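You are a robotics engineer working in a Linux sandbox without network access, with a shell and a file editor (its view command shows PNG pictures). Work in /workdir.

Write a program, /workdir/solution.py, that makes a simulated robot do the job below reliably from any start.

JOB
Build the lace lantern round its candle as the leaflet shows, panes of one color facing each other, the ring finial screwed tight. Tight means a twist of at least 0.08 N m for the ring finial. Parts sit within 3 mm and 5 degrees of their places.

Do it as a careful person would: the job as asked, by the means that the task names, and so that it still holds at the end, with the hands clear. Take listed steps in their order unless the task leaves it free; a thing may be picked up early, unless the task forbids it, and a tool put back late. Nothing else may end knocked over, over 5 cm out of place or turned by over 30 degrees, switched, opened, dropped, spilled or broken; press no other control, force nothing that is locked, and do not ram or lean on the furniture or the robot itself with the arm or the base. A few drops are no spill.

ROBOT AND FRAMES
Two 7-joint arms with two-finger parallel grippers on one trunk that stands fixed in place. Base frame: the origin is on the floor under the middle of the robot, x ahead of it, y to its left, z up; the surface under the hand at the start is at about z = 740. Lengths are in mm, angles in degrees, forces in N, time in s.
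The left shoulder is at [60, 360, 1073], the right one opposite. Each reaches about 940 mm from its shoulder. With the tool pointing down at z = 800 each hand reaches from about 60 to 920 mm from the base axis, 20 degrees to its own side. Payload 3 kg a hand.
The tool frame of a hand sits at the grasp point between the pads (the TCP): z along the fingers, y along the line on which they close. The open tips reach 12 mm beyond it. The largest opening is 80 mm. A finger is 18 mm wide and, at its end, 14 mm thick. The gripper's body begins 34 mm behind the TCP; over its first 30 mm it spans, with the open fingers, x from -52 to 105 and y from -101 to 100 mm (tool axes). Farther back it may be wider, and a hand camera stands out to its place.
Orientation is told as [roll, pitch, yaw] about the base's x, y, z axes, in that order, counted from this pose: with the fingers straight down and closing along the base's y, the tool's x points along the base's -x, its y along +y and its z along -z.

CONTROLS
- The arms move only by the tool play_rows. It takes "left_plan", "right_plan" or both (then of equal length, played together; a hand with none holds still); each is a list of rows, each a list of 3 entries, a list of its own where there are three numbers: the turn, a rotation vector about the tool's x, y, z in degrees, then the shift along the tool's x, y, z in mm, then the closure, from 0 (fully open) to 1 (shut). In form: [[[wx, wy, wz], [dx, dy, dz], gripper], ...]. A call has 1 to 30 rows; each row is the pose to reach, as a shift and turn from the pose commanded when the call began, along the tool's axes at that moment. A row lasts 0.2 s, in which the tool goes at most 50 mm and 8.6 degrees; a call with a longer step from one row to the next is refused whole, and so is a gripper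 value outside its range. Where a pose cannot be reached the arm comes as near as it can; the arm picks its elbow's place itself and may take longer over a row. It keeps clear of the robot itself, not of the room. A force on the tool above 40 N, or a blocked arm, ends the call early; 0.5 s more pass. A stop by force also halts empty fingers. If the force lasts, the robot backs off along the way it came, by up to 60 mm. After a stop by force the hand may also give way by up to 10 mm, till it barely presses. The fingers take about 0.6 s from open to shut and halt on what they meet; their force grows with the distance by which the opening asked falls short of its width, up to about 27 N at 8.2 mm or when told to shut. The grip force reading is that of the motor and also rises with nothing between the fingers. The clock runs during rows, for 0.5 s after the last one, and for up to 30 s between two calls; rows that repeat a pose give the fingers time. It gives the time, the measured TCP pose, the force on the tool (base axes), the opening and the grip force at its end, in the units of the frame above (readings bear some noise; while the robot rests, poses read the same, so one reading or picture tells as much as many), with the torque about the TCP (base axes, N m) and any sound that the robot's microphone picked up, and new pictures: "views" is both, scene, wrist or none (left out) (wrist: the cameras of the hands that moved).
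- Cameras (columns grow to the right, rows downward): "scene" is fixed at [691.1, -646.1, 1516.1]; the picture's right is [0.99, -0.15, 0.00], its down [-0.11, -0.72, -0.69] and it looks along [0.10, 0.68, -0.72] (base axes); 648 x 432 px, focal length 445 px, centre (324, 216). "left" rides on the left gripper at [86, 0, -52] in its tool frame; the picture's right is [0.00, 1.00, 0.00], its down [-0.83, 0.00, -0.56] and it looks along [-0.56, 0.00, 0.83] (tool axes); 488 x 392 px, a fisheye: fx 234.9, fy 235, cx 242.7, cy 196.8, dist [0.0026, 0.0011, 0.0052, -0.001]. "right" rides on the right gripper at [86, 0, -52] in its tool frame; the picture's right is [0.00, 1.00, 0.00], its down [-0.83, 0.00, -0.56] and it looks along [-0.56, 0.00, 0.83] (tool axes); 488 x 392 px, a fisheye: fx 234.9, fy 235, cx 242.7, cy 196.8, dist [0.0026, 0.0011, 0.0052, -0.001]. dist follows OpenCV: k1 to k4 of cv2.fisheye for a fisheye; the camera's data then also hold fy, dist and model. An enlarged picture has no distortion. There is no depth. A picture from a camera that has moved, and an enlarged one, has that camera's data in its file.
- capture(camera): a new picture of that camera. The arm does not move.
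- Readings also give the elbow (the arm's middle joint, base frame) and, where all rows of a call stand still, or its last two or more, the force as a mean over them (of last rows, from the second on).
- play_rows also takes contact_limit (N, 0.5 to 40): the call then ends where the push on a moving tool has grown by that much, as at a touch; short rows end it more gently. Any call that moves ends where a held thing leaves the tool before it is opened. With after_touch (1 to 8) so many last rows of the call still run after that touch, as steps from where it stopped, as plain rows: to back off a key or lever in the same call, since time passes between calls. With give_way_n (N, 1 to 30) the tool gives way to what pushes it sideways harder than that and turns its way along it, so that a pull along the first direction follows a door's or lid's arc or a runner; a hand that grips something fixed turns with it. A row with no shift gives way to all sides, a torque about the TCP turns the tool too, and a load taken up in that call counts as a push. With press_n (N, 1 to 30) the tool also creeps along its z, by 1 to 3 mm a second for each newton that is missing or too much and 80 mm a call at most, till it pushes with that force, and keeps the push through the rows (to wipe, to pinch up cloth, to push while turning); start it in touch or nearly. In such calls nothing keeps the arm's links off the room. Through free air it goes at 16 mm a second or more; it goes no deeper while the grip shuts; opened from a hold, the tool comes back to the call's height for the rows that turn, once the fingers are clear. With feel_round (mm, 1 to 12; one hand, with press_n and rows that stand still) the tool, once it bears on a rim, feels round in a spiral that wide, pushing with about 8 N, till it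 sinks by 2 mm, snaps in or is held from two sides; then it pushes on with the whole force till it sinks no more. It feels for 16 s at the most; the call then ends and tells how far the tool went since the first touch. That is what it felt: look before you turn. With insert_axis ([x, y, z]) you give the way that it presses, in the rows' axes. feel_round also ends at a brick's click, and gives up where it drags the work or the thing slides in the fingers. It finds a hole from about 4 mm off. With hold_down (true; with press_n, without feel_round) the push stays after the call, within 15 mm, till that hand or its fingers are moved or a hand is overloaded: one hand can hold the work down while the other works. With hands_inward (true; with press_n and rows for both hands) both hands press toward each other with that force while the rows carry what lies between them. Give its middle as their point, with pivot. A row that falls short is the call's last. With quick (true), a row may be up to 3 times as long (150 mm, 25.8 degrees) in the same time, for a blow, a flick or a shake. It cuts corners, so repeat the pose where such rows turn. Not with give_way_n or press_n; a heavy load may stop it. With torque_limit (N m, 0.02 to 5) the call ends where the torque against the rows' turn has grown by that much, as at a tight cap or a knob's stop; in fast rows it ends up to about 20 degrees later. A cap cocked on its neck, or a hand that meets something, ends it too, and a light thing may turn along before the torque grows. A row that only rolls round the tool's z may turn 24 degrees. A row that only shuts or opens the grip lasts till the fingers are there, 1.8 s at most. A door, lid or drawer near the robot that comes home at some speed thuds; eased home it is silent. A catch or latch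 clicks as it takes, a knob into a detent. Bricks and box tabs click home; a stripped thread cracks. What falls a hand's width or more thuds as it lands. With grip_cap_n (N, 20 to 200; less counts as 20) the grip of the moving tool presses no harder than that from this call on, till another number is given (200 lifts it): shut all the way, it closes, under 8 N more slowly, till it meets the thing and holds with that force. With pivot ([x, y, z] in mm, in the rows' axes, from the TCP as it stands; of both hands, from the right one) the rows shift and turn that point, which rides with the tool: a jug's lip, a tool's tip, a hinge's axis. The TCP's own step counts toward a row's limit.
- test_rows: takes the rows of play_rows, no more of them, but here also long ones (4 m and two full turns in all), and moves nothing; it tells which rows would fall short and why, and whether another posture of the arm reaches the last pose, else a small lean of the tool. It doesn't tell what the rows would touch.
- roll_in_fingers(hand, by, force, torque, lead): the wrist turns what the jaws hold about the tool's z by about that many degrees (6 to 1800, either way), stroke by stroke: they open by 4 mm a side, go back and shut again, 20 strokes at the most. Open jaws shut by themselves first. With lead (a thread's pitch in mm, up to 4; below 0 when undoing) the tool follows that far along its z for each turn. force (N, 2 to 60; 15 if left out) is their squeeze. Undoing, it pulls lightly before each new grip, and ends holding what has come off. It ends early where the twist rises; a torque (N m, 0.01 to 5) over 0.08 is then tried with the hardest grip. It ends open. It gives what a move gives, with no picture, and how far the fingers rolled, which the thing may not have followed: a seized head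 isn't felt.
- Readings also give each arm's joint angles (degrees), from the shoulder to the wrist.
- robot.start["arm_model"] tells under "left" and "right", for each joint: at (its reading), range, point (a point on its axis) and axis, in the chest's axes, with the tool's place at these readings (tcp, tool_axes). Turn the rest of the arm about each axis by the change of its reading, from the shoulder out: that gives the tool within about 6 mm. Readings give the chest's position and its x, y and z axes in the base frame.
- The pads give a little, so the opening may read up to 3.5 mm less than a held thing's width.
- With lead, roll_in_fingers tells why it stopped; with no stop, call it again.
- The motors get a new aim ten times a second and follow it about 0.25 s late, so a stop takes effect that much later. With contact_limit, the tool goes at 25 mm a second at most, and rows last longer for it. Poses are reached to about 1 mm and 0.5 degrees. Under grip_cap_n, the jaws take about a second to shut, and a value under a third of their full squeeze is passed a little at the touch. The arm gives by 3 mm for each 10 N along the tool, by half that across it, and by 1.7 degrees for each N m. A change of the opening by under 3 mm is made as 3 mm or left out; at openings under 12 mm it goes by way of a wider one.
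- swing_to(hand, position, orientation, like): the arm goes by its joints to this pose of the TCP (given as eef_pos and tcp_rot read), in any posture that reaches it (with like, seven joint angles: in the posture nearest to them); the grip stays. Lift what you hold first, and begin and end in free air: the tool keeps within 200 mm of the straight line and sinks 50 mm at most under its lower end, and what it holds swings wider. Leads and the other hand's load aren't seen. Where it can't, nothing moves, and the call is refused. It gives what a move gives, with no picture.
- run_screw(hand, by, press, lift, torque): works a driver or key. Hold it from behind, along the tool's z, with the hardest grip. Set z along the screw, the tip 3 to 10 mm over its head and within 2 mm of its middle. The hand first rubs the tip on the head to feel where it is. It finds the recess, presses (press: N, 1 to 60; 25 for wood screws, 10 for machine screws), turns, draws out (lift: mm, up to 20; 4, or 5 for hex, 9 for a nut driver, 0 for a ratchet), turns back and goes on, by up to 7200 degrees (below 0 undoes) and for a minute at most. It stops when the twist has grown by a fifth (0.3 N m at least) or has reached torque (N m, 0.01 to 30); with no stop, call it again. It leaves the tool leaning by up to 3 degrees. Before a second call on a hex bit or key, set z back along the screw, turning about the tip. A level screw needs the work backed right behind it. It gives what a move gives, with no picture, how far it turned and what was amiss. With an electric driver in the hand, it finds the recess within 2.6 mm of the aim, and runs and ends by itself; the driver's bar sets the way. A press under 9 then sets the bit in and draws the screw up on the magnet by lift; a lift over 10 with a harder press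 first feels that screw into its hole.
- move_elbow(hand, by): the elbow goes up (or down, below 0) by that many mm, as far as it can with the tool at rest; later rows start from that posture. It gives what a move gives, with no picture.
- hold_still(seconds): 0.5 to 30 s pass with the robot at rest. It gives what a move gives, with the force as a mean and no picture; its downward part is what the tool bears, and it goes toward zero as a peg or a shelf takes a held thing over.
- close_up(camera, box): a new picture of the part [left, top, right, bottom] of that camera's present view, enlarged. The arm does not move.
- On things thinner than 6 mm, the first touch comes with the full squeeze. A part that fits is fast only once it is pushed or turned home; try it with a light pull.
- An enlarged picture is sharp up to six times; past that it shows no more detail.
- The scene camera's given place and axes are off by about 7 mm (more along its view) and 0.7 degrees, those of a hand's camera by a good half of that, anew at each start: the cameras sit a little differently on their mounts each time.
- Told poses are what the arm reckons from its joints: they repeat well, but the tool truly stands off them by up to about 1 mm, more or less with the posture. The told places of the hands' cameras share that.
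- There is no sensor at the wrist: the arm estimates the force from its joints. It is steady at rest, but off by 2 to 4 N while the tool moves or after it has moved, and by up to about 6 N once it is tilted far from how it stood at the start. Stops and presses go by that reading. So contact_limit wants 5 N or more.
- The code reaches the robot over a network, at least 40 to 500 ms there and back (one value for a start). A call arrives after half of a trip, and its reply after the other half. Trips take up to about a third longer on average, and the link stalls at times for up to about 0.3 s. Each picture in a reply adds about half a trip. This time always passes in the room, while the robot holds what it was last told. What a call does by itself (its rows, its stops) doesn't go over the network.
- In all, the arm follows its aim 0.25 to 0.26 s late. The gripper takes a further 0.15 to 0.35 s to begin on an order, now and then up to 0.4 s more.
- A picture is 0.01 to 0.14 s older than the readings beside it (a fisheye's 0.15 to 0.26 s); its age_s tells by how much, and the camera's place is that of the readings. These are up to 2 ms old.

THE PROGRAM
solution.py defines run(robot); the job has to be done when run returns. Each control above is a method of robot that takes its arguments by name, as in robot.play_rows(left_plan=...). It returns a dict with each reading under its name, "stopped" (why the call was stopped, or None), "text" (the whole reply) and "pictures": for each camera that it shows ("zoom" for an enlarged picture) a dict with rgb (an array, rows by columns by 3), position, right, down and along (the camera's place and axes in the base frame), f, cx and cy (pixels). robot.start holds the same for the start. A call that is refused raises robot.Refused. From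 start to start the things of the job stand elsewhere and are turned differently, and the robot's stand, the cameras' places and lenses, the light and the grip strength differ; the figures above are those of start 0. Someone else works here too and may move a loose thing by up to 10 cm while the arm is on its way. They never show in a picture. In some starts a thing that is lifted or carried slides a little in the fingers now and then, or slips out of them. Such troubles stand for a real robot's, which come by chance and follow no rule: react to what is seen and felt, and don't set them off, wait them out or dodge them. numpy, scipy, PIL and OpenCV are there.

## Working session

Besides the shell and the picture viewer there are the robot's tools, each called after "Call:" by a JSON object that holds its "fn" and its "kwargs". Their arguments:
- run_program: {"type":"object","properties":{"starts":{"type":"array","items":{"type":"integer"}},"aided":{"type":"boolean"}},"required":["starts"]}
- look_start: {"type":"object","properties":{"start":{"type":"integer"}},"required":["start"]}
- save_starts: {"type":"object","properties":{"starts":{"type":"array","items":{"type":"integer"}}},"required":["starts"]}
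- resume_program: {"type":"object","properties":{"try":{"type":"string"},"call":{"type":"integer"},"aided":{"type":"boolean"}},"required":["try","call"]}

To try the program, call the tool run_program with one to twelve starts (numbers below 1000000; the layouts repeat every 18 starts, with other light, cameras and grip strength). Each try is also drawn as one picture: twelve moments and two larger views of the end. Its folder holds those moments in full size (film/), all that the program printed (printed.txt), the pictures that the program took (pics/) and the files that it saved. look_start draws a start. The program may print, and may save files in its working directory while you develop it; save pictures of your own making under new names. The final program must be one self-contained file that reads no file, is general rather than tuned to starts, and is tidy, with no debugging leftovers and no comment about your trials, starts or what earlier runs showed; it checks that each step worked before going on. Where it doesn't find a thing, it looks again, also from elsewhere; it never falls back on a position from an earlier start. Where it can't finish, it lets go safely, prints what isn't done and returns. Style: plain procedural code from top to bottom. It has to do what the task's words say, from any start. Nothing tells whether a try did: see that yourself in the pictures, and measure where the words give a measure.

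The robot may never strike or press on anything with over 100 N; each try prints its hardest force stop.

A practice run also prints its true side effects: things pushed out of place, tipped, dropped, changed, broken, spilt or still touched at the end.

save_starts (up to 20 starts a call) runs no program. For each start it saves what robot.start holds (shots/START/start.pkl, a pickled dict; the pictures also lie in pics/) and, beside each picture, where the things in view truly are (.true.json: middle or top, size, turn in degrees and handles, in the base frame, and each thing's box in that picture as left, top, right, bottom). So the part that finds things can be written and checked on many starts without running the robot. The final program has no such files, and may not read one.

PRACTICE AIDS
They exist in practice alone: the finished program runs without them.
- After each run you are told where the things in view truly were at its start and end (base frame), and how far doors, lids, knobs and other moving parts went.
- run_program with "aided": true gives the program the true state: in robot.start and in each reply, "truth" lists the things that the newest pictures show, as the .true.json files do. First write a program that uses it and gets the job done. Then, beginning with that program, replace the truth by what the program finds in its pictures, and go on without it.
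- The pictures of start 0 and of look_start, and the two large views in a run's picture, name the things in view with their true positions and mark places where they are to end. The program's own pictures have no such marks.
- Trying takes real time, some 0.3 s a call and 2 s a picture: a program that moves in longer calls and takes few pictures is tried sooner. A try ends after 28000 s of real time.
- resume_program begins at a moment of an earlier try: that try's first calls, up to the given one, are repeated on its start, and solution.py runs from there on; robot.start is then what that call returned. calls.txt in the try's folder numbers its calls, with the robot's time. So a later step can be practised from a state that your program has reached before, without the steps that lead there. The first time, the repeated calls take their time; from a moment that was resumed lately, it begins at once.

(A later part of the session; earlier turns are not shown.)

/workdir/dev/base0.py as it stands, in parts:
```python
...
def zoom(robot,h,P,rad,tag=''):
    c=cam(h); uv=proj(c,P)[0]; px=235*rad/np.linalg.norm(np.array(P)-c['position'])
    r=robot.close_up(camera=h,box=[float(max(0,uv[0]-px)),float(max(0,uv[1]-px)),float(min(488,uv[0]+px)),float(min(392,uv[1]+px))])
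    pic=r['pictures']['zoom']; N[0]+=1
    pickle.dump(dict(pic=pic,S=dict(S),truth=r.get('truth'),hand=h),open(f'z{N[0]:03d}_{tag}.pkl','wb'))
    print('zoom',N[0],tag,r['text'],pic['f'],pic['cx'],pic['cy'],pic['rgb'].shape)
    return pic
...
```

```bash
cd /workdir; cat dev/dbg.py dev/x1.py dev/off.py dev/ed.py dev/lay2.py dev/t4.py; ls runs; ls dev
```

```text
# ---- development hooks
import pickle as _pk, time as _tm, sys as _sys
np.set_printoptions(precision=2,suppress=True,linewidth=200)
_N=[0]; _T0=_tm.time(); _LOG=open('log.txt','w')
def log(*a):
    print(f"[{LINK.get('calls',0)} {LINK.get('t',0):.0f}s]",*a,file=_LOG,flush=True)
def six(p): return np.r_[p[:3,3],turn_of(p)].round(1)
def state():
    return dict(WORLD=dict(WORLD),HELD=dict(HELD),SEATED=dict(SEATED),EYE=dict(EYE),TINT=dict(TINT),MAT=dict(MAT),OPENING=dict(OPENING),BIAS=dict(BIAS),leaflet=MODELS.get('leaflet'))
_photo=photo
def photo(hand,points,margin=4.0,tag=None):
    before=AT[hand]
    v=_photo(hand,points,margin); _N[0]+=1; v['n']=_N[0]
    tag=tag or _sys._getframe(1).f_code.co_name
    d=inv(before)@AT[hand]
    _pk.dump(dict(v,image=v['image'].astype('uint8'),eye=EYE[hand],truth=LINK.get('truth'),cmd=before,state=state(),call=LINK['calls']),open(f'v{_N[0]:03d}_{tag}.pkl','wb'))
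    log(' photo',_N[0],tag,hand[0],'f',round(v['f']),'track',six(d))
    return v
_call=call
def call(control,**a):
    r=_call(control,**a); LINK['calls']=LINK.get('calls',0)+1
    if r.get('truth'): LINK['truth']=r['truth']
    if 't' in r: LINK['t']=r['t']
    LINK['text']=r['text']
    heard=[l for l in r['text'].split('\n') if 'heard' in l or 'sound' in l]
    if r.get('stopped') or heard: log('  STOP',control,r.get('stopped'),heard,[LINK[h+'_contact_force'] for h in HANDS])
    return r
_KEY={'candle':'votive','frame':'crown','post':'grooved','teal':'teal lace','pink':'pink lace','lantern':'plinth','postrack':'post stand','panerack':'pane stand'}
def true(name):
    return [t for t in LINK.get('truth') or [] if _KEY.get(kind(name),kind(name)) in t['name']]
def err(name,pose):
    T=true(name)
    if not T: return ''
    own={'lantern':'plinth','postrack':'poststand','panerack':'panestand'}.get(name,name)
    c=corners(own,pose); c=(c.min(0)+c.max(0))/2
    t=min(T,key=lambda t:norm(c-t['centre'])); return f"err {(c-t['centre']).round(1)} yaw {(yaw_of(pose)-t['yaw']+45)%90-45:.1f} tilt {lean_of(pose):.1f}/{t['tilt']}"
def _wrap(fn,after,before=None):
    f=globals()[fn]
    def g(*a,**k):
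        if before: before(*a,**k)
        try: r=f(*a,**k)
        except Trouble as e:
            log('  TROUBLE in',fn,e); raise
        if after: after(r,*a,**k)
        return r
    globals()[fn]=g
_SH=[0]
_wrap('fit',lambda r,*a,**k:_SH.__setitem__(0,round(r[1],2)))
_wrap('refine',lambda r,v,n,p,rad:log('  refine',n,'share',_SH[0],'sure',round(r[1],2),'moved',np.round(gap(p,r[0]),1),err(n,r[0])))
_wrap('calibrate',lambda r,h,tilt=None:log('calibrate',h,r,tilt,np.r_[(inv(MOUNT)@EYE[h])[:3,3],turn_of(inv(MOUNT)@EYE[h])]))
_H=[None]
_wrap('see_held',lambda r,h,v,s:log('  held',HELD[h][0],_SH[0],'change',six(HELD[h][1]@inv(_H[0])),err(HELD[h][0],WORLD[HELD[h][0]])),lambda h,v,s:_H.__setitem__(0,HELD[h][1]))
_wrap('see_lantern',lambda r,v,rad:log('  lantern',_SH[0],WORLD['lantern'][:3,3],round(yaw_of(WORLD['lantern']),1),err('lantern',WORLD['lantern'])))
_wrap('see_seat',lambda r,v,n,s:log('  seat',_SH[0],six(inv(WORLD['lantern']@s)@r),'part off',six(inv(r)@WORLD[n])))
_wrap('feel',lambda r,h,g,*a,**k:log('  feel left',round(r,1),'F',LINK[h+'_contact_force']))
_wrap('jaws',lambda r,h,o:log('  jaws',h,o,'->',r))
_wrap('check_seated',lambda r,h,n,s:log('  seated',_SH[0],six(inv(WORLD['lantern']@s)@WORLD[n]),err(n,WORLD[n])))
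def _save(tag):
    _pk.dump(state(),open(f"s{LINK.get('calls',0):04d}_{tag.replace(' ','')}.pkl",'wb')); log('=====',tag,'real',round(_tm.time()-_T0))
_wrap('fit_part',None,lambda n:_save(n)); _wrap('set_out_plinth',None,lambda:_save('plinth'))
_wrap('park',None,lambda n,*a:log('== park',n))
_wrap('take',lambda r,n,c:log('  took',n,r[0],'lean',round(lean_of(AT[r[0]]@DOWN)),'spare',round(spare(r[0],AT[r[0]]))))
_wrap('go',None); _wrap('build',lambda r:_save('end'))
def resume(robot,path):
    st=dict(robot.start); st['pictures']={h:robot.capture(camera=h)['pictures'][h] for h in HANDS}
    class Rb: pass
    rb=Rb(); rb.start=st; wake(rb); LINK['robot']=robot
    import glob
    f=glob.glob(f'/workdir/runs/{path}*')[0]; st=_pk.load(open(f,'rb'))
    st=st.get('state',st)
    for k in ('WORLD','HELD','SEATED','EYE','TINT','MAT','OPENING','BIAS'): globals()[k].clear(); globals()[k].update(st[k])
    if st['leaflet']: MODELS['leaflet']=st['leaflet']
    if SEATED:
        n=list(SEATED)[-1]; WORLD[n]=0; join_lantern(n,SEATED[n])
    call('capture',camera='scene')
_wrap('hand_over',lambda r,g,s:_save('handed'),lambda g,s:log('== hand over',g))
_wrap('best_fit',lambda r,v,so,p,*a:(_SH.__setitem__(0,round(r[1],2)), _sys._getframe(2).f_code.co_name=='hand_over' and log('  seen',_SH[0],six(inv(p)@r[0]))))
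_wrap('see_finial',lambda r,h:log('  finial gap',np.round(r,1),_SH[0],'twist',round(twist(h,AT[h])),err('finial',WORLD['finial']),'F',LINK[h+'_contact_force']))
_wrap('fit_finial',None,lambda:_save('finial'))
def run(robot):
    resume(robot,'021_start0/s0206')
    try:
        fit_finial()
    except Trouble as e: print(e)
import sys,pickle,glob,time
sys.path.insert(0,'/workdir/dev')
for _f in sorted(glob.glob('/workdir/src/*.py')): exec(compile(open(_f).read(),_f,'exec'))
from mont import mont
np.set_printoptions(precision=2,suppress=True,linewidth=200)
EYE.update(left=MOUNT,right=MOUNT)
def load(f):
    v=pickle.load(open(glob.glob(f)[0],'rb'))
    if 'pic' in v:
        p=v['pic']; return dict(image=p['rgb'].astype('f4'),f=p['f'],hand='right',tool=camera_pose(p)@inv(MOUNT),centre=np.array([p['cx'],p['cy']])-.5,width=80)
    v['image']=v['image'].astype('f4'); return v
def draw(v,items,k=1.5,text=None):
    im=cv2.resize(v['image'][:,:,::-1].astype('uint8'),None,fx=k,fy=k,interpolation=cv2.INTER_CUBIC)
    for solid,pose,others in items:
        r=sightings(v,solid,pose,others,.6)
        e=(r[:,:3]*r[:,3:6]).sum(1)-r[:,6]
        for u,ok in zip(project(v,r[:,:3]),(r[:,8]>0)&(abs(e)<2.5*r[:,7])):
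            cv2.circle(im,tuple((((u+.5)*k-.5)*16).astype(int)),14,(0,255,0) if ok else (0,0,255),-1,cv2.LINE_AA,4)
    if text: cv2.putText(im,text,(4,14),0,.5,(0,255,255),1)
    return im
def tpose(t): return move(t['centre'][0],t['centre'][1],t['foot_top_z'][0])@spin(z=t['yaw'])
def show(p): return np.r_[p[:3,3],turn_of(p)]
def replay(views):
    global photo
    L=list(views)
    def photo(hand,*a,**k):
        v=L.pop(0); AT[hand]=v['tool']; return v
def restore(st):
    for k in ('WORLD','HELD','SEATED','EYE','TINT','MAT','OPENING','BIAS'): globals()[k].clear(); globals()[k].update(st[k])
    if st['leaflet']: MODELS['leaflet']=st['leaflet']
    if SEATED:
        n=list(SEATED)[-1]; WORLD[n]=0; join_lantern(n,SEATED[n])
def pic(run,n):
    v=load(f'/workdir/runs/{run}*/v{n:03d}_*'); restore(v['state']); return v
def maskim(v,k=1):
    im=np.zeros(v['image'].shape,'u1')
    for n,c in (('mat',(120,60,30)),('white',(255,255,255)),('brown',(30,70,140)),('gold',(0,160,200)),('yellow',(0,255,255)),('teal',(200,200,0)),('pink',(180,80,255))): im[colours(v)[n]]=c
    return cv2.resize(im,None,fx=k,fy=k,interpolation=0)
def sub(f,a,b,n=1):
    f='/workdir/src/'+[x for x in __import__('os').listdir('/workdir/src') if x.startswith(f)][0]
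    s=open(f).read(); assert a in s,(f,a); open(f,'w').write(s.replace(a,b) if n==0 else s.replace(a,b,n))
def cut(f,a,b,new):
    """replace from the start of a up to the start of b"""
    f='/workdir/src/'+[x for x in __import__('os').listdir('/workdir/src') if x.startswith(f)][0]
    s=open(f).read(); i=s.index(a); j=s.index(b,i+1) if b else len(s); open(f,'w').write(s[:i]+new+s[j:])
# survey views, eyes and truth for all 18 layouts
import os
from lay import truth as _truth
_E=pickle.load(open('/workdir/dev/eyes.pkl','rb'))
def survey_of(s):
    if s<12:
        V=[load(f'/workdir/runs/007_start{s+18}/v*survey_{h}*') for h in HANDS]
        for v in V: EYE[v['hand']]=_E[s+18,v['hand']]
        T=_truth(s)
    else:
        V=[load(f'/workdir/runs/018_start{s+18}/v*wide_{h}*') for h in HANDS]
        for v in V: EYE[v['hand']]=v['eye']
        T=_truth(s)
        for f in glob.glob(f'/workdir/runs/018_start{s+18}/v*.pkl'):
            for t in pickle.load(open(f,'rb'))['truth'] or []:
                if not any(t['name']==u['name'] and t['centre']==u['centre'] for u in T): T.append(t)
    for v in V: learn_tint(v)
    WORLD.clear(); find_mat(V)
    return V,T
def world(s):
    V,T=survey_of(s); g=lambda n:[t for t in T if n in t['name']][0]
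    for k,n in (('plinth','plinth'),('frame','crown'),('roof','roof'),('socket','socket'),('candle','votive'),('poststand','post stand')): WORLD[k]=tpose(g(n))
    P=sorted([t['centre'] for t in T if 'lace pane' in t['name']])
    try: WORLD['panestand']=tpose(g('pane stand'))
    except IndexError: WORLD['panestand']=move(*np.mean(P,0)[:2],740)@spin(z=np.degrees(np.arctan2(P[-1][1]-P[0][1],P[-1][0]-P[0][0])))
    for i,x in enumerate(SLOTS):
        WORLD[f'post {i}']=WORLD['poststand']@move(x,0,6); WORLD[f"{('teal','pink')[i%2]} {i//2}"]=WORLD['panestand']@move(x,0,5)@spin(y=-3)
    f=g('finial'); WORLD['finial']=move(*f['centre'])@spin(z=f['yaw'])@spin(x=104)@move(z=-21.5)
    find_leaflet(V)
    return V,T
exec(open('/workdir/dev/off.py').read()); exec(open('/workdir/dev/lay2.py').read())
o=[]
def take(name,choose):
    p=choose()
    if not p: raise Trouble('NONE '+name)
    h,g,size,op,goal=p; t=WORLD[name]@g
    name[:2] in ('te','pi','po') or o.append(f"{name[:2]}:{h[0]}{lean_of(t@DOWN):.0f}/{min(spare(h,t),spare(h,goal@g) if goal is not None else 999):.0f}")
    HELD[h]=name,inv(g); AT[h]=t; return h,size,goal
def nop(*a,**k): return True
travel=see_held=photo=go=feel=sight=insert=check_seated=survey=nop
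def let_go(h,*a): HELD.pop(h)
_park=park
def park(name,*a): o.append('PARK'); _park(name,*a); o.append(str(WORLD[name][:2,3].round()))
for s in map(int,sys.argv[1:]):
    world(s); t=time.time(); SEATED.clear(); o.clear()
    try: build(); o.append(str(bool(plan('finial'))))
    except Trouble as e: o.append(str(e))
    site=WORLD.get('lantern',np.eye(4))
    print(s,site[:2,3],round(yaw_of(site)),' '.join(o),round(time.time()-t,1))
002_start0
003_start0
004_start0
005_start0
006_start0
006_start13
007_start18
007_start19
007_start20
007_start21
007_start22
007_start23
007_start24
007_start25
007_start26
007_start27
007_start28
007_start29
008_start0
009_start0
010_start0
011_start0
012_start0
013_start0
014_start0
015_start0
016_start0
017_start0
018_start30
018_start31
018_start32
018_start33
018_start34
018_start35
019_start0
020_start0
021_start0
022_start0
023_start0
024_start0
025_start0
base0.py
col.py
dbg.py
ed.py
eye0.pkl
eyes.pkl
lay.py
lay2.py
m1.py
m2.py
m3.py
m4.py
meas.py
mont.py
off.py
shape.py
t1.py
t2.py
t3.py
t4.py
t5.py
t6.py
t7.py
x1.py
xlib.py
```

View /workdir/start0/pics/000_scene.png

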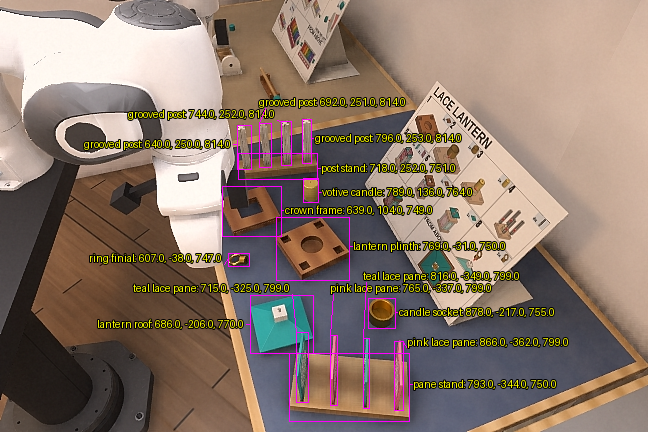

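```bash
cd /workdir; ls runs/023_start0 | head -50; cat runs/023_start0/printed.txt | tail -30; tail -60 runs/023_start0/log.txt; cat runs/025_start0/log.txt | tail -60; ls pics; cat shots/0/pics/*scene*.true.json | head -c 5000
```

```text
calls.txt
film
film.png
log.txt
pics
printed.txt
solution.py
v001_run.pkl
6.191527937159947 [-0.39, -0.1, -0.05] [-0.5, 2.3, 0.6]
0 Mz [-0.08, 0.11, 0.16, 0.07] F [-0.2, 1.0, 0.3] w 5.3 z 981.7 [(959.0, 1.0), (910.0, 4.0), (750.0, -84.0)]
   back 0.08 0.05 11
1 Mz [-0.1, 0.09, -0.02, 0.0] F [0.8, 0.6, -0.4] w 5.3 z 981.2 [(958.0, -179.0), (910.0, 4.0), (750.0, -84.0)]
   back 0.02 0.2 20
2 Mz [0.03, -0.02, 0.0, -0.08] F [0.9, 1.0, -0.4] w 5.3 z 980.7 [(958.0, 1.0), (909.0, 4.0), (750.0, -84.0)]
   back 0.1 0.02 29
3 Mz [-0.03, -0.12, 0.06, 0.0] F [1.1, 1.2, -1.0] w 5.3 z 980.2 [(957.0, -179.0), (910.0, 3.0), (750.0, -84.0)]
   back 0.0 0.01 38
4 Mz [-0.06, 0.04, 0.0, -0.02] F [0.5, 0.9, 0.1] w 5.3 z 979.7 [(957.0, 1.0), (910.0, 4.0), (750.0, -84.0)]
   back 0.22 0.16 47
5 Mz [0.04, -0.07, -0.07, -0.11] F [-1.1, 2.3, -1.1] w 5.3 z 979.2 [(956.0, -179.0), (910.0, 4.0), (750.0, -84.0)]
   back 0.09 0.08 56
6 Mz [0.01, 0.01, -0.03, -0.05] F [-0.6, 0.7, -1.1] w 5.3 z 978.7 [(956.0, 1.0), (910.0, 4.0), (750.0, -84.0)]
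   back -0.11 0.0 65
7 Mz [-0.07, -0.05, -0.18, 0.02] F [-0.9, 0.5, 1.0] w 5.3 z 978.2 [(955.0, -179.0), (910.0, 4.0), (750.0, -84.0)]
   back -0.06 -0.11 74
8 Mz [0.03, 0.03, -0.04, 0.04] F [0.1, 1.2, -0.6] w 5.3 z 977.7 [(955.0, 1.0), (910.0, 4.0), (750.0, -84.0)]
   back -0.08 0.04 83
9 Mz [0.12, -0.07, -0.02, -0.01] F [0.4, 1.6, 0.0] w 5.3 z 977.2 [(954.0, -179.0), (910.0, 4.0), (750.0, -84.0)]
   back -0.09 -0.13 92
10 Mz [-0.02, 0.12, 0.03, -0.01] F [0.8, 1.2, 1.7] w 5.4 z 976.7 [(954.0, 1.0), (910.0, 3.0), (750.0, -84.0)]
   back -0.14 -0.1 101
11 Mz [0.01, -0.05, 0.12, -0.01] F [-1.5, 0.8, 0.0] w 5.3 z 976.2 [(953.0, -179.0), (910.0, 3.0), (750.0, -85.0)]
   back -0.09 0.02 110
12 Mz [-0.19, 0.29, 0.03, 0.35] F [-0.1, 0.8, 3.0] w 5.4 z 975.7 [(953.0, 2.0), (910.0, -99.0), (750.0, 175.0)]
[2 570s]  photo 1 run l f 1217 track [ 0.  0.  0. -0.  0. -0.]
[8 581s]   jaws left 48 -> 47.8
[11 586s]   jaws left 0 -> 5.3
[17 595s]   jaws left 48 -> 47.5
[20 600s]   jaws left 0 -> 5.3
[26 610s]   jaws left 48 -> 47.8
[29 614s]   jaws left 0 -> 5.3
[35 624s]   jaws left 48 -> 48.0
[38 629s]   jaws left 0 -> 5.4
[44 638s]   jaws left 48 -> 48.2
[47 643s]   jaws left 0 -> 5.3
[53 653s]   jaws left 48 -> 47.5
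[56 658s]   jaws left 0 -> 5.3
[62 668s]   jaws left 48 -> 48.2
[65 672s]   jaws left 0 -> 5.4
[71 683s]   jaws left 48 -> 47.9
[74 688s]   jaws left 0 -> 5.3
[80 697s]   jaws left 48 -> 47.5
[83 702s]   jaws left 0 -> 5.3
[89 711s]   jaws left 48 -> 47.5
[92 716s]   jaws left 0 -> 5.4
[98 725s]   jaws left 48 -> 47.9
[101 730s]   jaws left 0 -> 5.3
[107 740s]   jaws left 48 -> 48.2
[110 745s]   jaws left 0 -> 5.4
[22 562s]   held finial 0.98 change [ 0.8  0.   0.4 -1.2 -1.9 -0.1] err [ 0.9 -0.4 -1.9] yaw 0.4 tilt 2.1/2
[22 562s]   lantern 0.86 [656.31 -51.26 739.05] 6.3 err [ 0.3 -0.3 -0.9] yaw 0.3 tilt 0.0/0
[22 562s]   seat 0.95 [ 0.2 -0.   0.1  0.  -0.   0.2] part off [-2.1 -0.2 32.3 -1.   1.8 -0.1]
[24 564s]  photo 6 line_up l f 488 track [ 0.5 -0.1  0.3 -0.3  0.1  0.1]
[24 564s]   held finial 1.0 change [ 0.1 -0.1 -0.2 -0.3  0.  -0.4] err [ 0.2 -0.5 -1.6] yaw 0.8 tilt 0.6/3
[24 564s]   lantern 0.86 [656.12 -51.27 739.07] 6.3 err [ 0.1 -0.3 -0.9] yaw 0.3 tilt 0.0/0
[24 564s]   seat 0.91 [ 0.2 -0.   0.1 -0.  -0.   0.1] part off [ 0.6 -0.4 14.4 -0.6 -0.1  0.4]
[27 568s]   feel left 1.5 F [-0.5, 1.4, 2.5]
[28 569s]   feel left 1.5 F [-0.4, 1.3, 2.1]
[29 569s]  photo 7 see_finial l f 492 track [-1.  -0.2 -1.5  0.  -0.4  0.1]
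[29 569s]   finial gap [ 7.3 -0.3] 0.86 twist 5 err [-0.6 -0.1 -1. ] yaw -0.6 tilt 0.7/0 F [-0.4, 1.3, 2.1]
[31 572s]  photo 8 see_finial l f 499 track [ 0.1 -0.7  0.8  0.  -0.   0.2]
[31 572s]   finial gap [6.2 1. ] 0.88 twist -105 err [-0.3 -0.3 -1.8] yaw -0.5 tilt 1.6/0 F [-0.6, 2.1, 2.6]
[32 573s]   jaws left 44 -> 44.4
[36 580s]   jaws left 0 -> 5.5
[39 584s]  photo 9 see_finial l f 490 track [-0.4 -0.   0.8  0.3 -0.2 -0.4]
[39 584s]   finial gap [5.3 2. ] 0.75 twist -105 err [-0.6 -0.3 -2.8] yaw 0.2 tilt 0.9/0 F [0.4, 1.5, -1.4]
[40 586s]   jaws left 44 -> 43.4
[44 592s]   jaws left 0 -> 5.3
[47 596s]  photo 10 see_finial l f 493 track [ 0.3  0.   0.4 -0.2  0.1  0.1]
[47 596s]   finial gap [ 4.2 -0.2] 0.85 twist -105 err [-1.2 -0.3 -3.6] yaw 0.9 tilt 1.6/0 F [-0.4, 1.0, 0.5]
[48 598s]   jaws left 44 -> 44.3
[52 605s]   jaws left 0 -> 5.4
[55 609s]  photo 11 see_finial l f 494 track [ 0.  -0.3 -0.4  0.2 -0.1  0.1]
[55 609s]   finial gap [4.6 0.5] 0.88 twist -105 err [-0.6 -0.4 -2.8] yaw 0.4 tilt 1.3/0 F [0.1, 1.2, -1.1]
[56 610s]   jaws left 44 -> 44.4
[60 617s]   jaws left 0 -> 5.4
[63 621s]  photo 12 see_finial l f 495 track [-0.2  0.1 -0.4  0.1  0.2  0. ]
[63 621s]   finial gap [ 4.1 -0.4] 0.81 twist -105 err [-0.4 -0.6 -2.4] yaw -0.5 tilt 0.9/0 F [-0.2, 2.7, 0.0]
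[64 623s]   jaws left 44 -> 44.4
[68 630s]   jaws left 0 -> 5.5
[71 634s]  photo 13 see_finial l f 494 track [-0.5  0.2  0.3 -0.  -0.  -0.2]
[71 634s]   finial gap [ 3.6 -0.4] 0.89 twist -105 err [-0.5  0.1 -2.7] yaw -2.6 tilt 1.5/0 F [0.1, 1.7, 0.3]
[72 635s]   jaws left 44 -> 44.4
[76 642s]   jaws left 0 -> 5.5
[79 646s]  photo 14 see_finial l f 494 track [ 0.6  0.2 -0.9 -0.2 -0.3  0.4]
[79 646s]   finial gap [2.1 0.7] 0.62 twist -105 err [-5.5 -0.8 -3.4] yaw -1.1 tilt 0.4/1 F [-1.7, 1.5, 3.1]
[80 647s]   jaws left 44 -> 44.5
[84 654s]   jaws left 0 -> 5.6
[87 658s]  photo 15 see_finial l f 497 track [-0.3 -0.3  0.9  0.1 -0.  -0.4]
[87 658s]   finial gap [1.9 0.4] 0.83 twist -105 err [-1.4  0.2 -3.2] yaw -0.2 tilt 1.4/0 F [-1.1, 0.9, 0.4]
[88 660s]   jaws left 44 -> 43.6
[92 666s]   jaws left 0 -> 5.5
[95 670s]  photo 16 see_finial l f 499 track [-0.  -0.5 -1.1 -0.1 -0.1  0.3]
[95 670s]   finial gap [0.8 2.1] 0.63 twist -105 err [-5.8 -1.1 -3.7] yaw 1.0 tilt 1.3/1 F [-1.4, 2.7, 2.7]
[96 672s]   jaws left 44 -> 44.5
[100 679s]   jaws left 0 -> 5.6
[102 681s]  photo 17 see_finial l f 437 track [-0.5  0.1  1.  -0.3  0.1 -0.1]
[102 681s]   finial gap [0.6 1. ] 0.81 twist -39 err [ 0.4 -0.2 -1.3] yaw 1.1 tilt 1.5/0 F [0.8, 1.4, -0.9]
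[104 683s]  photo 18 see_finial l f 442 track [ 0.6  0.2  0.   0.1 -0.  -0.1]
[104 683s]   finial gap [ 2.4 -0.3] 0.8 twist -83 err [ 0.2 -0.4 -1.8] yaw 1.3 tilt 0.7/0 F [-1.2, 1.0, 1.1]
[105 685s]   jaws left 44 -> 43.6
[109 692s]   jaws left 0 -> 5.4
[112 696s]  photo 19 see_finial l f 512 track [-0.5 -0.5 -0.8 -0.  -0.2  0. ]
[112 696s]   finial gap [ 1.  -0.6] 0.85 twist -105 err [-0.9 -0.2 -2.8] yaw 2.1 tilt 1.7/1 F [-2.1, 2.5, 1.6]
[113 698s]   jaws left 44 -> 44.4
[117 704s]   jaws left 0 -> 5.5
[119 706s]  photo 20 see_finial l f 468 track [-0.6 -0.1  0.4 -0.2 -0.1 -0.1]
[119 706s]   TROUBLE in see_finial the finial is not seen on its stud
[119 706s]   TROUBLE in fit_finial the finial is not seen on its stud
m.png
m1.png
m2.png
scene_a.png
scene_b.png
t_candle.png
t_frame.png
t_post.png
t_socket.png
t_under.png
{"time_s": 0.0, "things": [{"name": "lantern plinth", "centre": [769.0, -31.0, 750.0], "size": [118.0, 118.0, 20.0], "yaw": -68.0, "tilt": 0, "foot_top_z": [740.0, 760.0], "box": [276, 217, 349, 280]}, {"name": "candle socket", "centre": [878.0, -217.0, 755.0], "size": [48.0, 48.0, 30.0], "yaw": -27.0, "tilt": 0, "foot_top_z": [740.0, 770.0], "box": [368, 298, 395, 328]}, {"name": "votive candle", "centre": [789.0, 136.0, 764.0], "size": [37.0, 37.0, 48.0], "yaw": 160.0, "tilt": 0, "foot_top_z": [740.0, 788.0], "box": [303, 178, 318, 202]}, {"name": "grooved post", "centre": [796.0, 253.0, 814.0], "size": [18.0, 18.0, 136.0], "yaw": -89.0, "tilt": 0, "foot_top_z": [746.0, 882.0], "box": [302, 119, 311, 163]}, {"name": "grooved post", "centre": [744.0, 252.0, 814.0], "size": [18.0, 18.0, 136.0], "yaw": -89.0, "tilt": 0, "foot_top_z": [746.0, 882.0], "box": [281, 121, 291, 165]}, {"name": "grooved post", "centre": [692.0, 251.0, 814.0], "size": [18.0, 18.0,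 136.0], "yaw": -89.0, "tilt": 0, "foot_top_z": [746.0, 882.0], "box": [259, 123, 271, 167]}, {"name": "grooved post", "centre": [640.0, 250.0, 814.0], "size": [18.0, 18.0, 136.0], "yaw": -89.0, "tilt": 0, "foot_top_z": [746.0, 882.0], "box": [237, 125, 251, 169]}, {"name": "pink lace pane", "centre": [765.0, -337.0, 799.0], "size": [73.0, 4.0, 109.0], "yaw": -104.0, "tilt": 3, "foot_top_z": [745.0, 854.0], "box": [330, 335, 337, 405]}, {"name": "teal lace pane", "centre": [715.0, -325.0, 799.0], "size": [73.0, 4.0, 109.0], "yaw": -104.0, "tilt": 3, "foot_top_z": [745.0, 854.0], "box": [296, 332, 308, 402]}, {"name": "teal lace pane", "centre": [816.0, -349.0, 799.0], "size": [73.0, 4.0, 109.0], "yaw": -104.0, "tilt": 3, "foot_top_z": [745.0, 854.0], "box": [363, 338, 369, 408]}, {"name": "pink lace pane", "centre": [866.0, -362.0, 799.0], "size": [73.0, 4.0, 109.0], "yaw": -104.0, "tilt": 3, "foot_top_z": [745.0, 854.0], "box": [394, 341, 403, 410]}, {"name": "crown frame", "centre": [639.0, 104.0, 749.0], "size": [114.0, 114.0, 18.0], "yaw": -74.0, "tilt": 0, "foot_top_z": [740.0, 758.0], "box": [222, 186, 281, 236]}, {"name": "lantern roof", "centre": [686.0, -206.0, 770.0], "size": [100.0, 100.0, 61.0], "yaw": -82.0, "tilt": 0, "foot_top_z": [740.0, 801.0], "box": [250, 295, 313, 353]}, {"name": "ring finial", "centre": [607.0, -38.0, 747.0], "size": [34.0, 20.0, 43.0], "yaw": -113.0, "tilt": 104, "foot_top_z": [732.0, 762.0], "box": [228, 253, 249, 266]}, {"name": "post stand", "centre": [718.0, 252.0, 751.0], "size": [200.0, 52.0, 22.0], "yaw": 1.0, "tilt": 0, "foot_top_z": [740.0, 762.0], "box": [238, 153, 317, 179]}, {"name": "pane stand", "centre": [793.0, -344.0, 750.0], "size": [196.0, 94.0, 20.0], "yaw": -14.0, "tilt": 0, "foot_top_z": [740.0, 760.0], "box":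 [289, 353, 409, 421]}]}
```

```bash
cd /workdir; ls runs/002_start0 runs/002_start0/pics runs/003_start0/pics runs/004_start0/pics | head -80; python3 -c "
from PIL import Image
import glob
for f in glob.glob('pics/*.png'): print(f, Image.open(f).size)"
```

```text
runs/002_start0:
calls.txt
film
film.png
pics
printed.txt
solution.py

runs/002_start0/pics:
000_left.json
000_left.png
000_right.json
000_right.png
000_scene.json
000_scene.png
001_zoom.json
001_zoom.png
002_zoom.json
002_zoom.png
003_zoom.json
003_zoom.png
004_zoom.json
004_zoom.png
005_zoom.json
005_zoom.png
006_zoom.json
006_zoom.png
007_zoom.json
007_zoom.png
008_zoom.json
008_zoom.png
009_zoom.json
009_zoom.png
010_zoom.json
010_zoom.png
011_zoom.json
011_zoom.png
012_zoom.json
012_zoom.png

runs/003_start0/pics:
000_left.json
000_left.png
000_right.json
000_right.png
000_scene.json
000_scene.png
002_zoom.json
002_zoom.png
004_zoom.json
004_zoom.png
007_zoom.json
007_zoom.png
009_zoom.json
009_zoom.png
011_zoom.json
011_zoom.png
012_zoom.json
012_zoom.png
015_zoom.json
015_zoom.png
017_zoom.json
017_zoom.png
019_zoom.json
019_zoom.png
022_zoom.json
022_zoom.png
025_zoom.json
025_zoom.png

runs/004_start0/pics:
000_left.json
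000_left.png
000_right.json
000_right.png
000_scene.json
000_scene.png
001_zoom.json
001_zoom.png
003_zoom.json
pics/t_socket.png (732, 732)
pics/t_frame.png (732, 732)
pics/t_under.png (732, 732)
pics/m2.png (1952, 488)
pics/m1.png (1464, 976)
pics/scene_a.png (1944, 1296)
pics/scene_b.png (1944, 1296)
pics/t_post.png (732, 732)
pics/t_candle.png (732, 732)
pics/m.png (1464, 976)
```

View /workdir/pics/m1.png

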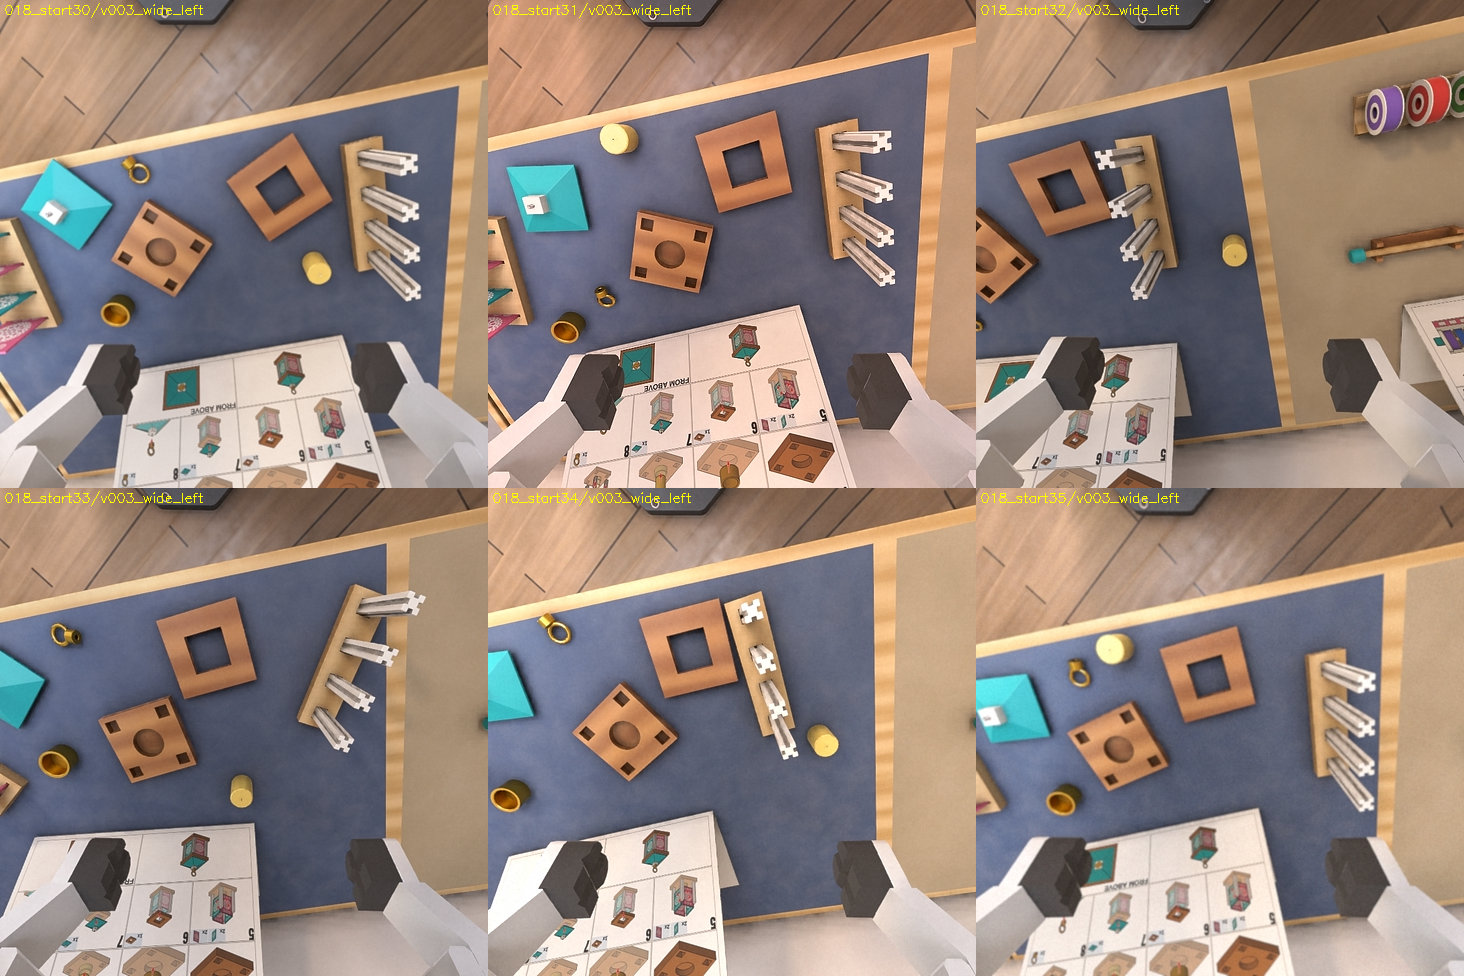

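```bash
cd /workdir; cat dev/mont.py; python3 -c "
import cv2,glob,numpy as np
fs=sorted(glob.glob('runs/002_start0/pics/*zoom.png'))
ims=[cv2.resize(cv2.imread(f),(400,400)) for f in fs]
cv2.imwrite('pics/m.png',np.vstack([np.hstack(ims[i:i+4]) for i in (0,4,8)]))
"
```

```text
import sys,pickle,cv2,numpy as np
def mont(ims,cols,out,scale=1):
    h=max(i.shape[0] for i in ims); w=max(i.shape[1] for i in ims)
    rows=(len(ims)+cols-1)//cols
    M=np.zeros((rows*h,cols*w,3),np.uint8)
    for k,i in enumerate(ims): M[k//cols*h:k//cols*h+i.shape[0],k%cols*w:k%cols*w+i.shape[1]]=i
    if scale!=1: M=cv2.resize(M,None,fx=scale,fy=scale,interpolation=cv2.INTER_AREA)
    cv2.imwrite(out,M)
if __name__=='__main__':
    cols=int(sys.argv[1]); ims=[]
    for f in sys.argv[2:]:
        if f.endswith('pkl'):
            d=pickle.load(open(f,'rb')); im=(d['pic']['rgb'] if 'pic' in d else d['image'])[:,:,::-1].copy()
        else: im=cv2.imread(f)
        cv2.putText(im,'/'.join(f.split('/')[-2:])[:-4],(4,14),0,.45,(0,255,255),1); ims.append(im)
    mont(ims,cols,'/workdir/pics/m.png',min(1,1600/(cols*ims[0].shape[1])))
```

View /workdir/pics/m.png

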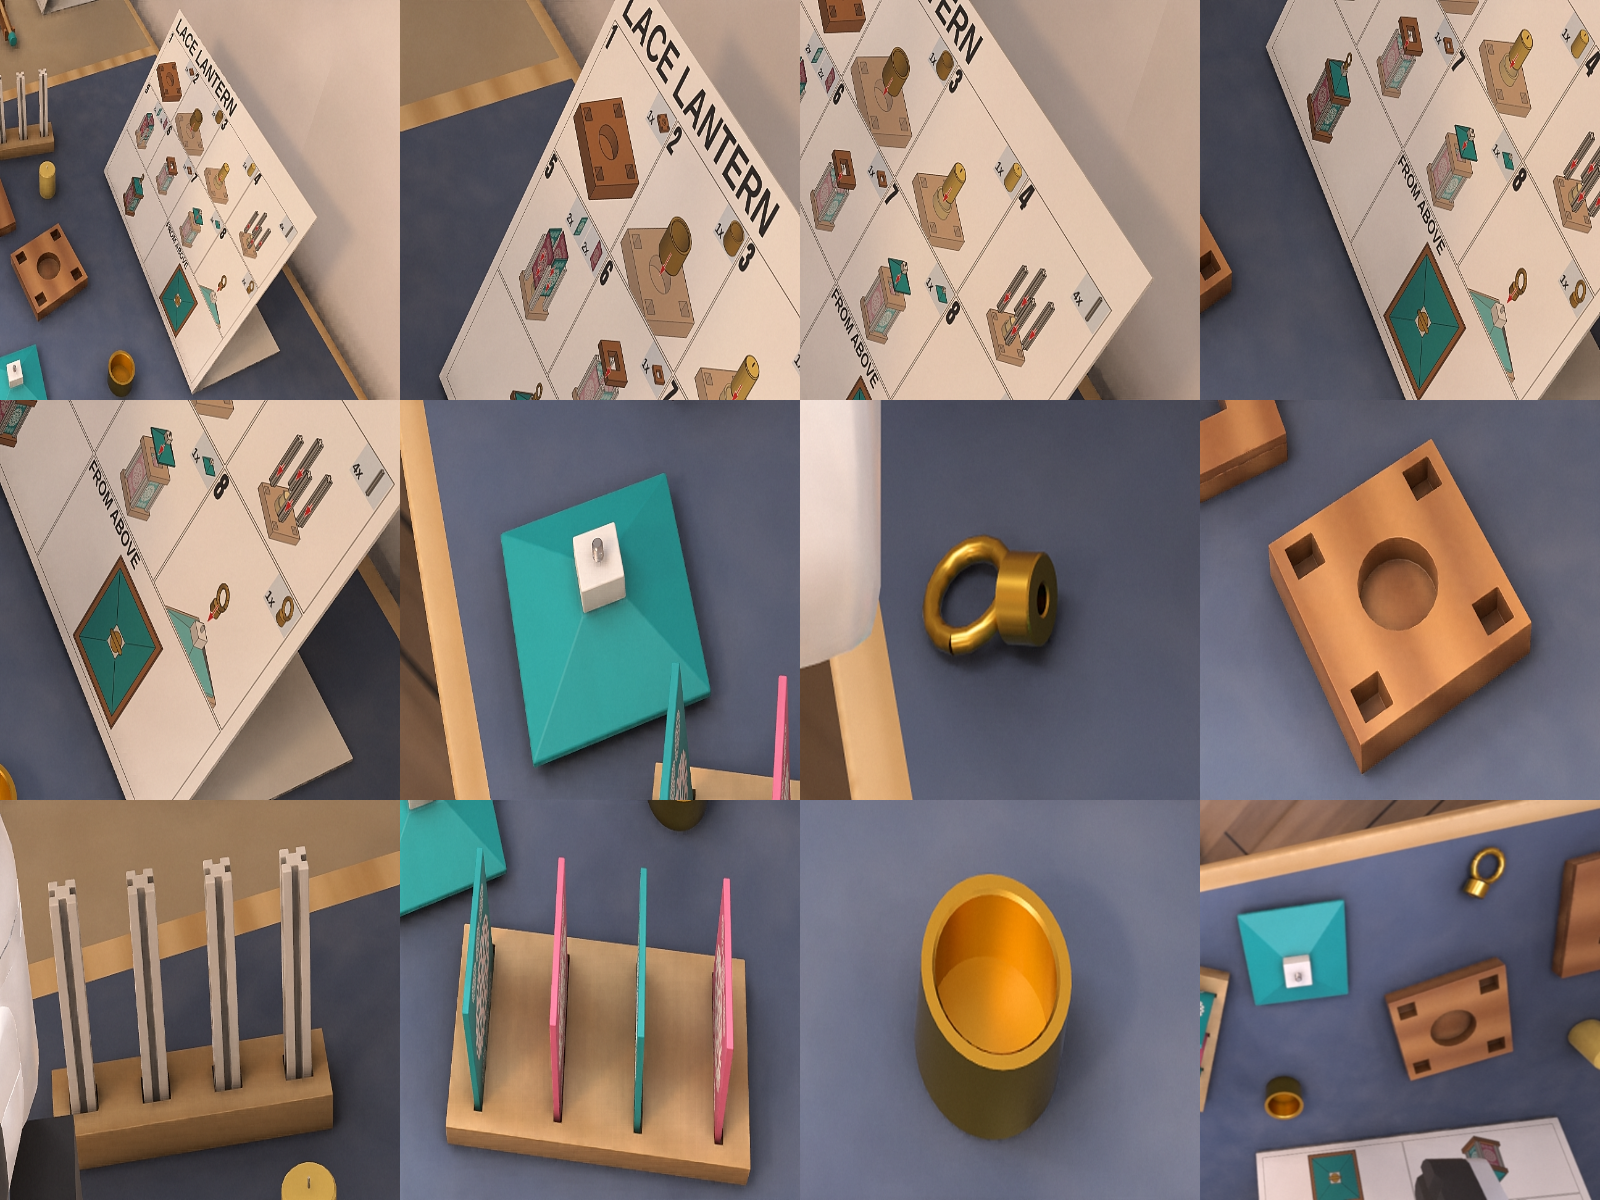

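```bash
cd /workdir; tail -45 runs/024_start0/solution.py; cat runs/024_start0/printed.txt; echo ------; tail -30 runs/023_start0/solution.py; echo -----;  tail -22 runs/022_start0/solution.py; cat runs/022_start0/printed.txt | head -30
```

```text
_wrap('jaws',lambda r,h,o:log('  jaws',h,o,'->',r))
_wrap('check_seated',lambda r,h,n,s:log('  seated',_SH[0],six(inv(WORLD['lantern']@s)@WORLD[n]),err(n,WORLD[n])))
def _save(tag):
    _pk.dump(state(),open(f"s{LINK.get('calls',0):04d}_{tag.replace(' ','')}.pkl",'wb')); log('=====',tag,'real',round(_tm.time()-_T0))
_wrap('fit_part',None,lambda n:_save(n)); _wrap('set_out_plinth',None,lambda:_save('plinth'))
_wrap('park',None,lambda n,*a:log('== park',n))
_wrap('take',lambda r,n,c:log('  took',n,r[0],'lean',round(lean_of(AT[r[0]]@DOWN)),'spare',round(spare(r[0],AT[r[0]]))))
_wrap('go',None); _wrap('build',lambda r:_save('end'))
def resume(robot,path):
    st=dict(robot.start); st['pictures']={h:robot.capture(camera=h)['pictures'][h] for h in HANDS}
    class Rb: pass
    rb=Rb(); rb.start=st; wake(rb); LINK['robot']=robot
    import glob
    f=glob.glob(f'/workdir/runs/{path}*')[0]; st=_pk.load(open(f,'rb'))
    st=st.get('state',st)
    for k in ('WORLD','HELD','SEATED','EYE','TINT','MAT','OPENING','BIAS'): globals()[k].clear(); globals()[k].update(st[k])
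    if st['leaflet']: MODELS['leaflet']=st['leaflet']
    if SEATED:
        n=list(SEATED)[-1]; WORLD[n]=0; join_lantern(n,SEATED[n])
    call('capture',camera='scene')
_wrap('hand_over',lambda r,g,s:_save('handed'),lambda g,s:log('== hand over',g))
_wrap('best_fit',lambda r,v,so,p,*a:(_SH.__setitem__(0,round(r[1],2)), _sys._getframe(2).f_code.co_name=='hand_over' and log('  seen',_SH[0],six(inv(p)@r[0]))))
def tr():
    call('capture',camera='scene'); return [int(t['yaw']) for t in true('finial')+true('roof')+true('frame')+true('plinth')]
def run(robot):
    resume(robot,'022_start0/s0031')
    h='left'; axis=move(*WORLD['finial'][:3,3]); HELD.clear(); print(twist(h,AT[h]),width(h),tr())
    def about(a,dz=0): return raised(axis@spin(z=a)@inv(axis)@AT[h],dz)
    def turn(a,n,show=True,**k):
        M=[]
        for i in range(n):
            s=play({h:[about(-a/2),about(-a)]},**k); M.append(LINK[h+'_torque'][2])
            if s or 'heard' in LINK['text']: print(s,[l for l in LINK['text'].split('\n') if 'heard' in l])
        print('turn',a,n,'mean',np.mean(M).round(2),'sd',np.std(M).round(2),'Fz',LINK[h+'_contact_force'][2],'w',width(h),tr())
    turn(4,14)
    for i in range(8): turn(2,2)
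    turn(2,20)
    M=[]
    for i in range(12): call('hold_still',seconds=.5); M.append(LINK[h+'_torque'][2])
    print('still',M)
    print(LINK['text'][:900])
    for i in range(4): turn(-2,3)
    turn(2,15)
    for dz in (2,2,2):
        play({h:[raised(AT[h],-dz)]}); turn(2,10)
80.2355348659022 5.4 [-179, 4, 5, -85]
turn 4 14 mean -0.01 sd 0.09 Fz -0.1 w 5.4 [125, 3, 4, -85]
turn 2 2 mean 0.07 sd 0.01 Fz 0.0 w 5.4 [121, 2, 3, -85]
turn 2 2 mean 0.08 sd 0.0 Fz 0.2 w 5.4 [117, 2, 3, -85]
turn 2 2 mean 0.1 sd 0.0 Fz -0.6 w 5.4 [113, 2, 3, -85]
turn 2 2 mean 0.23 sd 0.06 Fz -0.4 w 5.4 [109, 2, 3, -85]
turn 2 2 mean 0.2 sd 0.02 Fz -1.0 w 5.4 [105, 2, 3, -85]
turn 2 2 mean 0.15 sd 0.09 Fz -0.8 w 5.4 [101, 1, 2, -86]
turn 2 2 mean 0.2 sd 0.04 Fz -0.5 w 5.4 [98, -3, -2, -89]
turn 2 2 mean 0.32 sd 0.09 Fz -0.2 w 5.4 [94, -7, -6, -93]
turn 2 20 mean 0.2 sd 0.07 Fz 0.6 w 5.4 [54, -47, -46, -133]
still [0.2, 0.18, 0.19, 0.18, 0.17, 0.17, 0.17, 0.17, 0.16, 0.16, 0.15, 0.15]
t: 810.4
left_eef_pos: [656.2, -51.0, 974.7]
left_tcp_rot: [-1.7, 4.4, -127.5]
left_contact_force: [-1.1, 0.5, 0.7]
left_mean force: [-1.07, 0.47, 0.69]
left_torque: [0.03, -0.33, 0.15]
left_gripper_width: 5.4
left_grasp_force: 27.1
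left_joint angles: [26.7, 38.4, 12.2, 77.2, -13.0, 67.2, -85.6]
left_elbow: [284.1, 228.0, 1270.9]
right_eef_pos: [499.3, -398.9, 1090.0]
right_tcp_rot: [0.1, 0.1, -0.2]
right_contact_force: [0.6, -0.6, 1.6]
right_mean force: [0.5, -0.6, 1.65]
right_torque: [-0.1, -0.01, 0.13]
right_gripper_width: 35.0
right_grasp_force: 0.0
right_joint angles: [-72.2, -39.4, 57.6, 134.2, 34.2, 72.9, -32.7]
right_elbow: [74.9, -180.0, 1344.9]
chest position: [-0.1, 0.1, 1073.1]
chest axes: [[1.0, 0.0, 0.0], [0.0, 1.0, 0.0], [0.0, 0.0, 1.0]]
stops so far: 1, the hardest at 40 N
turn -2 3 mean -0.02 sd 0.05 Fz 0.4 w 5.4 [58, -42, -43, -134]
turn -2 3 mean -0.19 sd 0.09 Fz 0.9 w 5.4 [64, -40, -42, -134]
turn -2 3 mean -0.03 sd 0.03 Fz -0.6 w 5.4 [70, -40, -41, -134]
turn -2 3 mean -0.07 sd 0.06 Fz -0.3 w 5.4 [76, -40, -41, -134]
turn 2 15 mean 0.14 sd 0.13 Fz -0.9 w 5.4 [48, -53, -51, -139]
turn 2 10 mean 0.28 sd 0.07 Fz 3.4 w 5.5 [29, -72, -71, -158]
turn 2 10 mean 0.39 sd 0.08 Fz 6.9 w 5.8 [10, -90, -89, -177]
turn 2 10 mean 0.41 sd 0.08 Fz 9.2 w 6.8 [-5, -105, -104, 169]
------
    rb=Rb(); rb.start=st; wake(rb); LINK['robot']=robot
    import glob
    f=glob.glob(f'/workdir/runs/{path}*')[0]; st=_pk.load(open(f,'rb'))
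    st=st.get('state',st)
    for k in ('WORLD','HELD','SEATED','EYE','TINT','MAT','OPENING','BIAS'): globals()[k].clear(); globals()[k].update(st[k])
    if st['leaflet']: MODELS['leaflet']=st['leaflet']
    if SEATED:
        n=list(SEATED)[-1]; WORLD[n]=0; join_lantern(n,SEATED[n])
    call('capture',camera='scene')
_wrap('hand_over',lambda r,g,s:_save('handed'),lambda g,s:log('== hand over',g))
_wrap('best_fit',lambda r,v,so,p,*a:(_SH.__setitem__(0,round(r[1],2)), _sys._getframe(2).f_code.co_name=='hand_over' and log('  seen',_SH[0],six(inv(p)@r[0]))))
def tr():
    call('capture',camera='scene'); return [(t['centre'][2],t['yaw']) for t in true('finial')+true('roof')+true('plinth')]
def run(robot):
    resume(robot,'022_start0/s0031')
    h='left'; axis=move(*WORLD['finial'][:3,3]); print(twist(h,AT[h]),LINK[h+'_torque'],LINK[h+'_contact_force'])
    photo(h,corners('finial',WORLD['finial']))
    def about(a,dz=0): return raised(axis@spin(z=a)@inv(axis)@AT[h],dz)
    by=twist(h,AT[h])+100
    for i in range(15):
        o=[]
        for k in range(4):
            a=by/4; s=play({h:[about(-a*j/5,-a*j/5/360) for j in range(1,6)]+[about(-a,-a/360)]*2})
            o.append(LINK[h+'_torque'][2]); 
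            if s: o.append(s[:60])
            if o[-1]!=o[-1] or (not s and abs(o[-1])>0.3): break
        print(i,'Mz',o,'F',LINK[h+'_contact_force'],'w',width(h),'z',round(AT[h][2,3],1),tr())
        if s or abs(o[-1])>0.3: break
        jaws(h,48); HELD.pop(h,None); by=180
        play({h:[about(20*j) for j in range(1,10)]}); m0=LINK[h+'_torque'][2]; jaws(h,0); print('   back',m0,LINK[h+'_torque'][2],LINK['calls'])
-----
_wrap('park',None,lambda n,*a:log('== park',n))
_wrap('take',lambda r,n,c:log('  took',n,r[0],'lean',round(lean_of(AT[r[0]]@DOWN)),'spare',round(spare(r[0],AT[r[0]]))))
_wrap('go',None); _wrap('build',lambda r:_save('end'))
def resume(robot,path):
    st=dict(robot.start); st['pictures']={h:robot.capture(camera=h)['pictures'][h] for h in HANDS}
    class Rb: pass
    rb=Rb(); rb.start=st; wake(rb); LINK['robot']=robot
    import glob
    f=glob.glob(f'/workdir/runs/{path}*')[0]; st=_pk.load(open(f,'rb'))
    st=st.get('state',st)
    for k in ('WORLD','HELD','SEATED','EYE','TINT','MAT','OPENING','BIAS'): globals()[k].clear(); globals()[k].update(st[k])
    if st['leaflet']: MODELS['leaflet']=st['leaflet']
    if SEATED:
        n=list(SEATED)[-1]; WORLD[n]=0; join_lantern(n,SEATED[n])
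    call('capture',camera='scene')
_wrap('hand_over',lambda r,g,s:_save('handed'),lambda g,s:log('== hand over',g))
_wrap('best_fit',lambda r,v,so,p,*a:(_SH.__setitem__(0,round(r[1],2)), _sys._getframe(2).f_code.co_name=='hand_over' and log('  seen',_SH[0],six(inv(p)@r[0]))))
def run(robot):
    resume(robot,'021_start0/s0206')
    try:
        print(bring_to_seat('finial')[0]); _save('screw')
    except Trouble as e: print(e)
left
```

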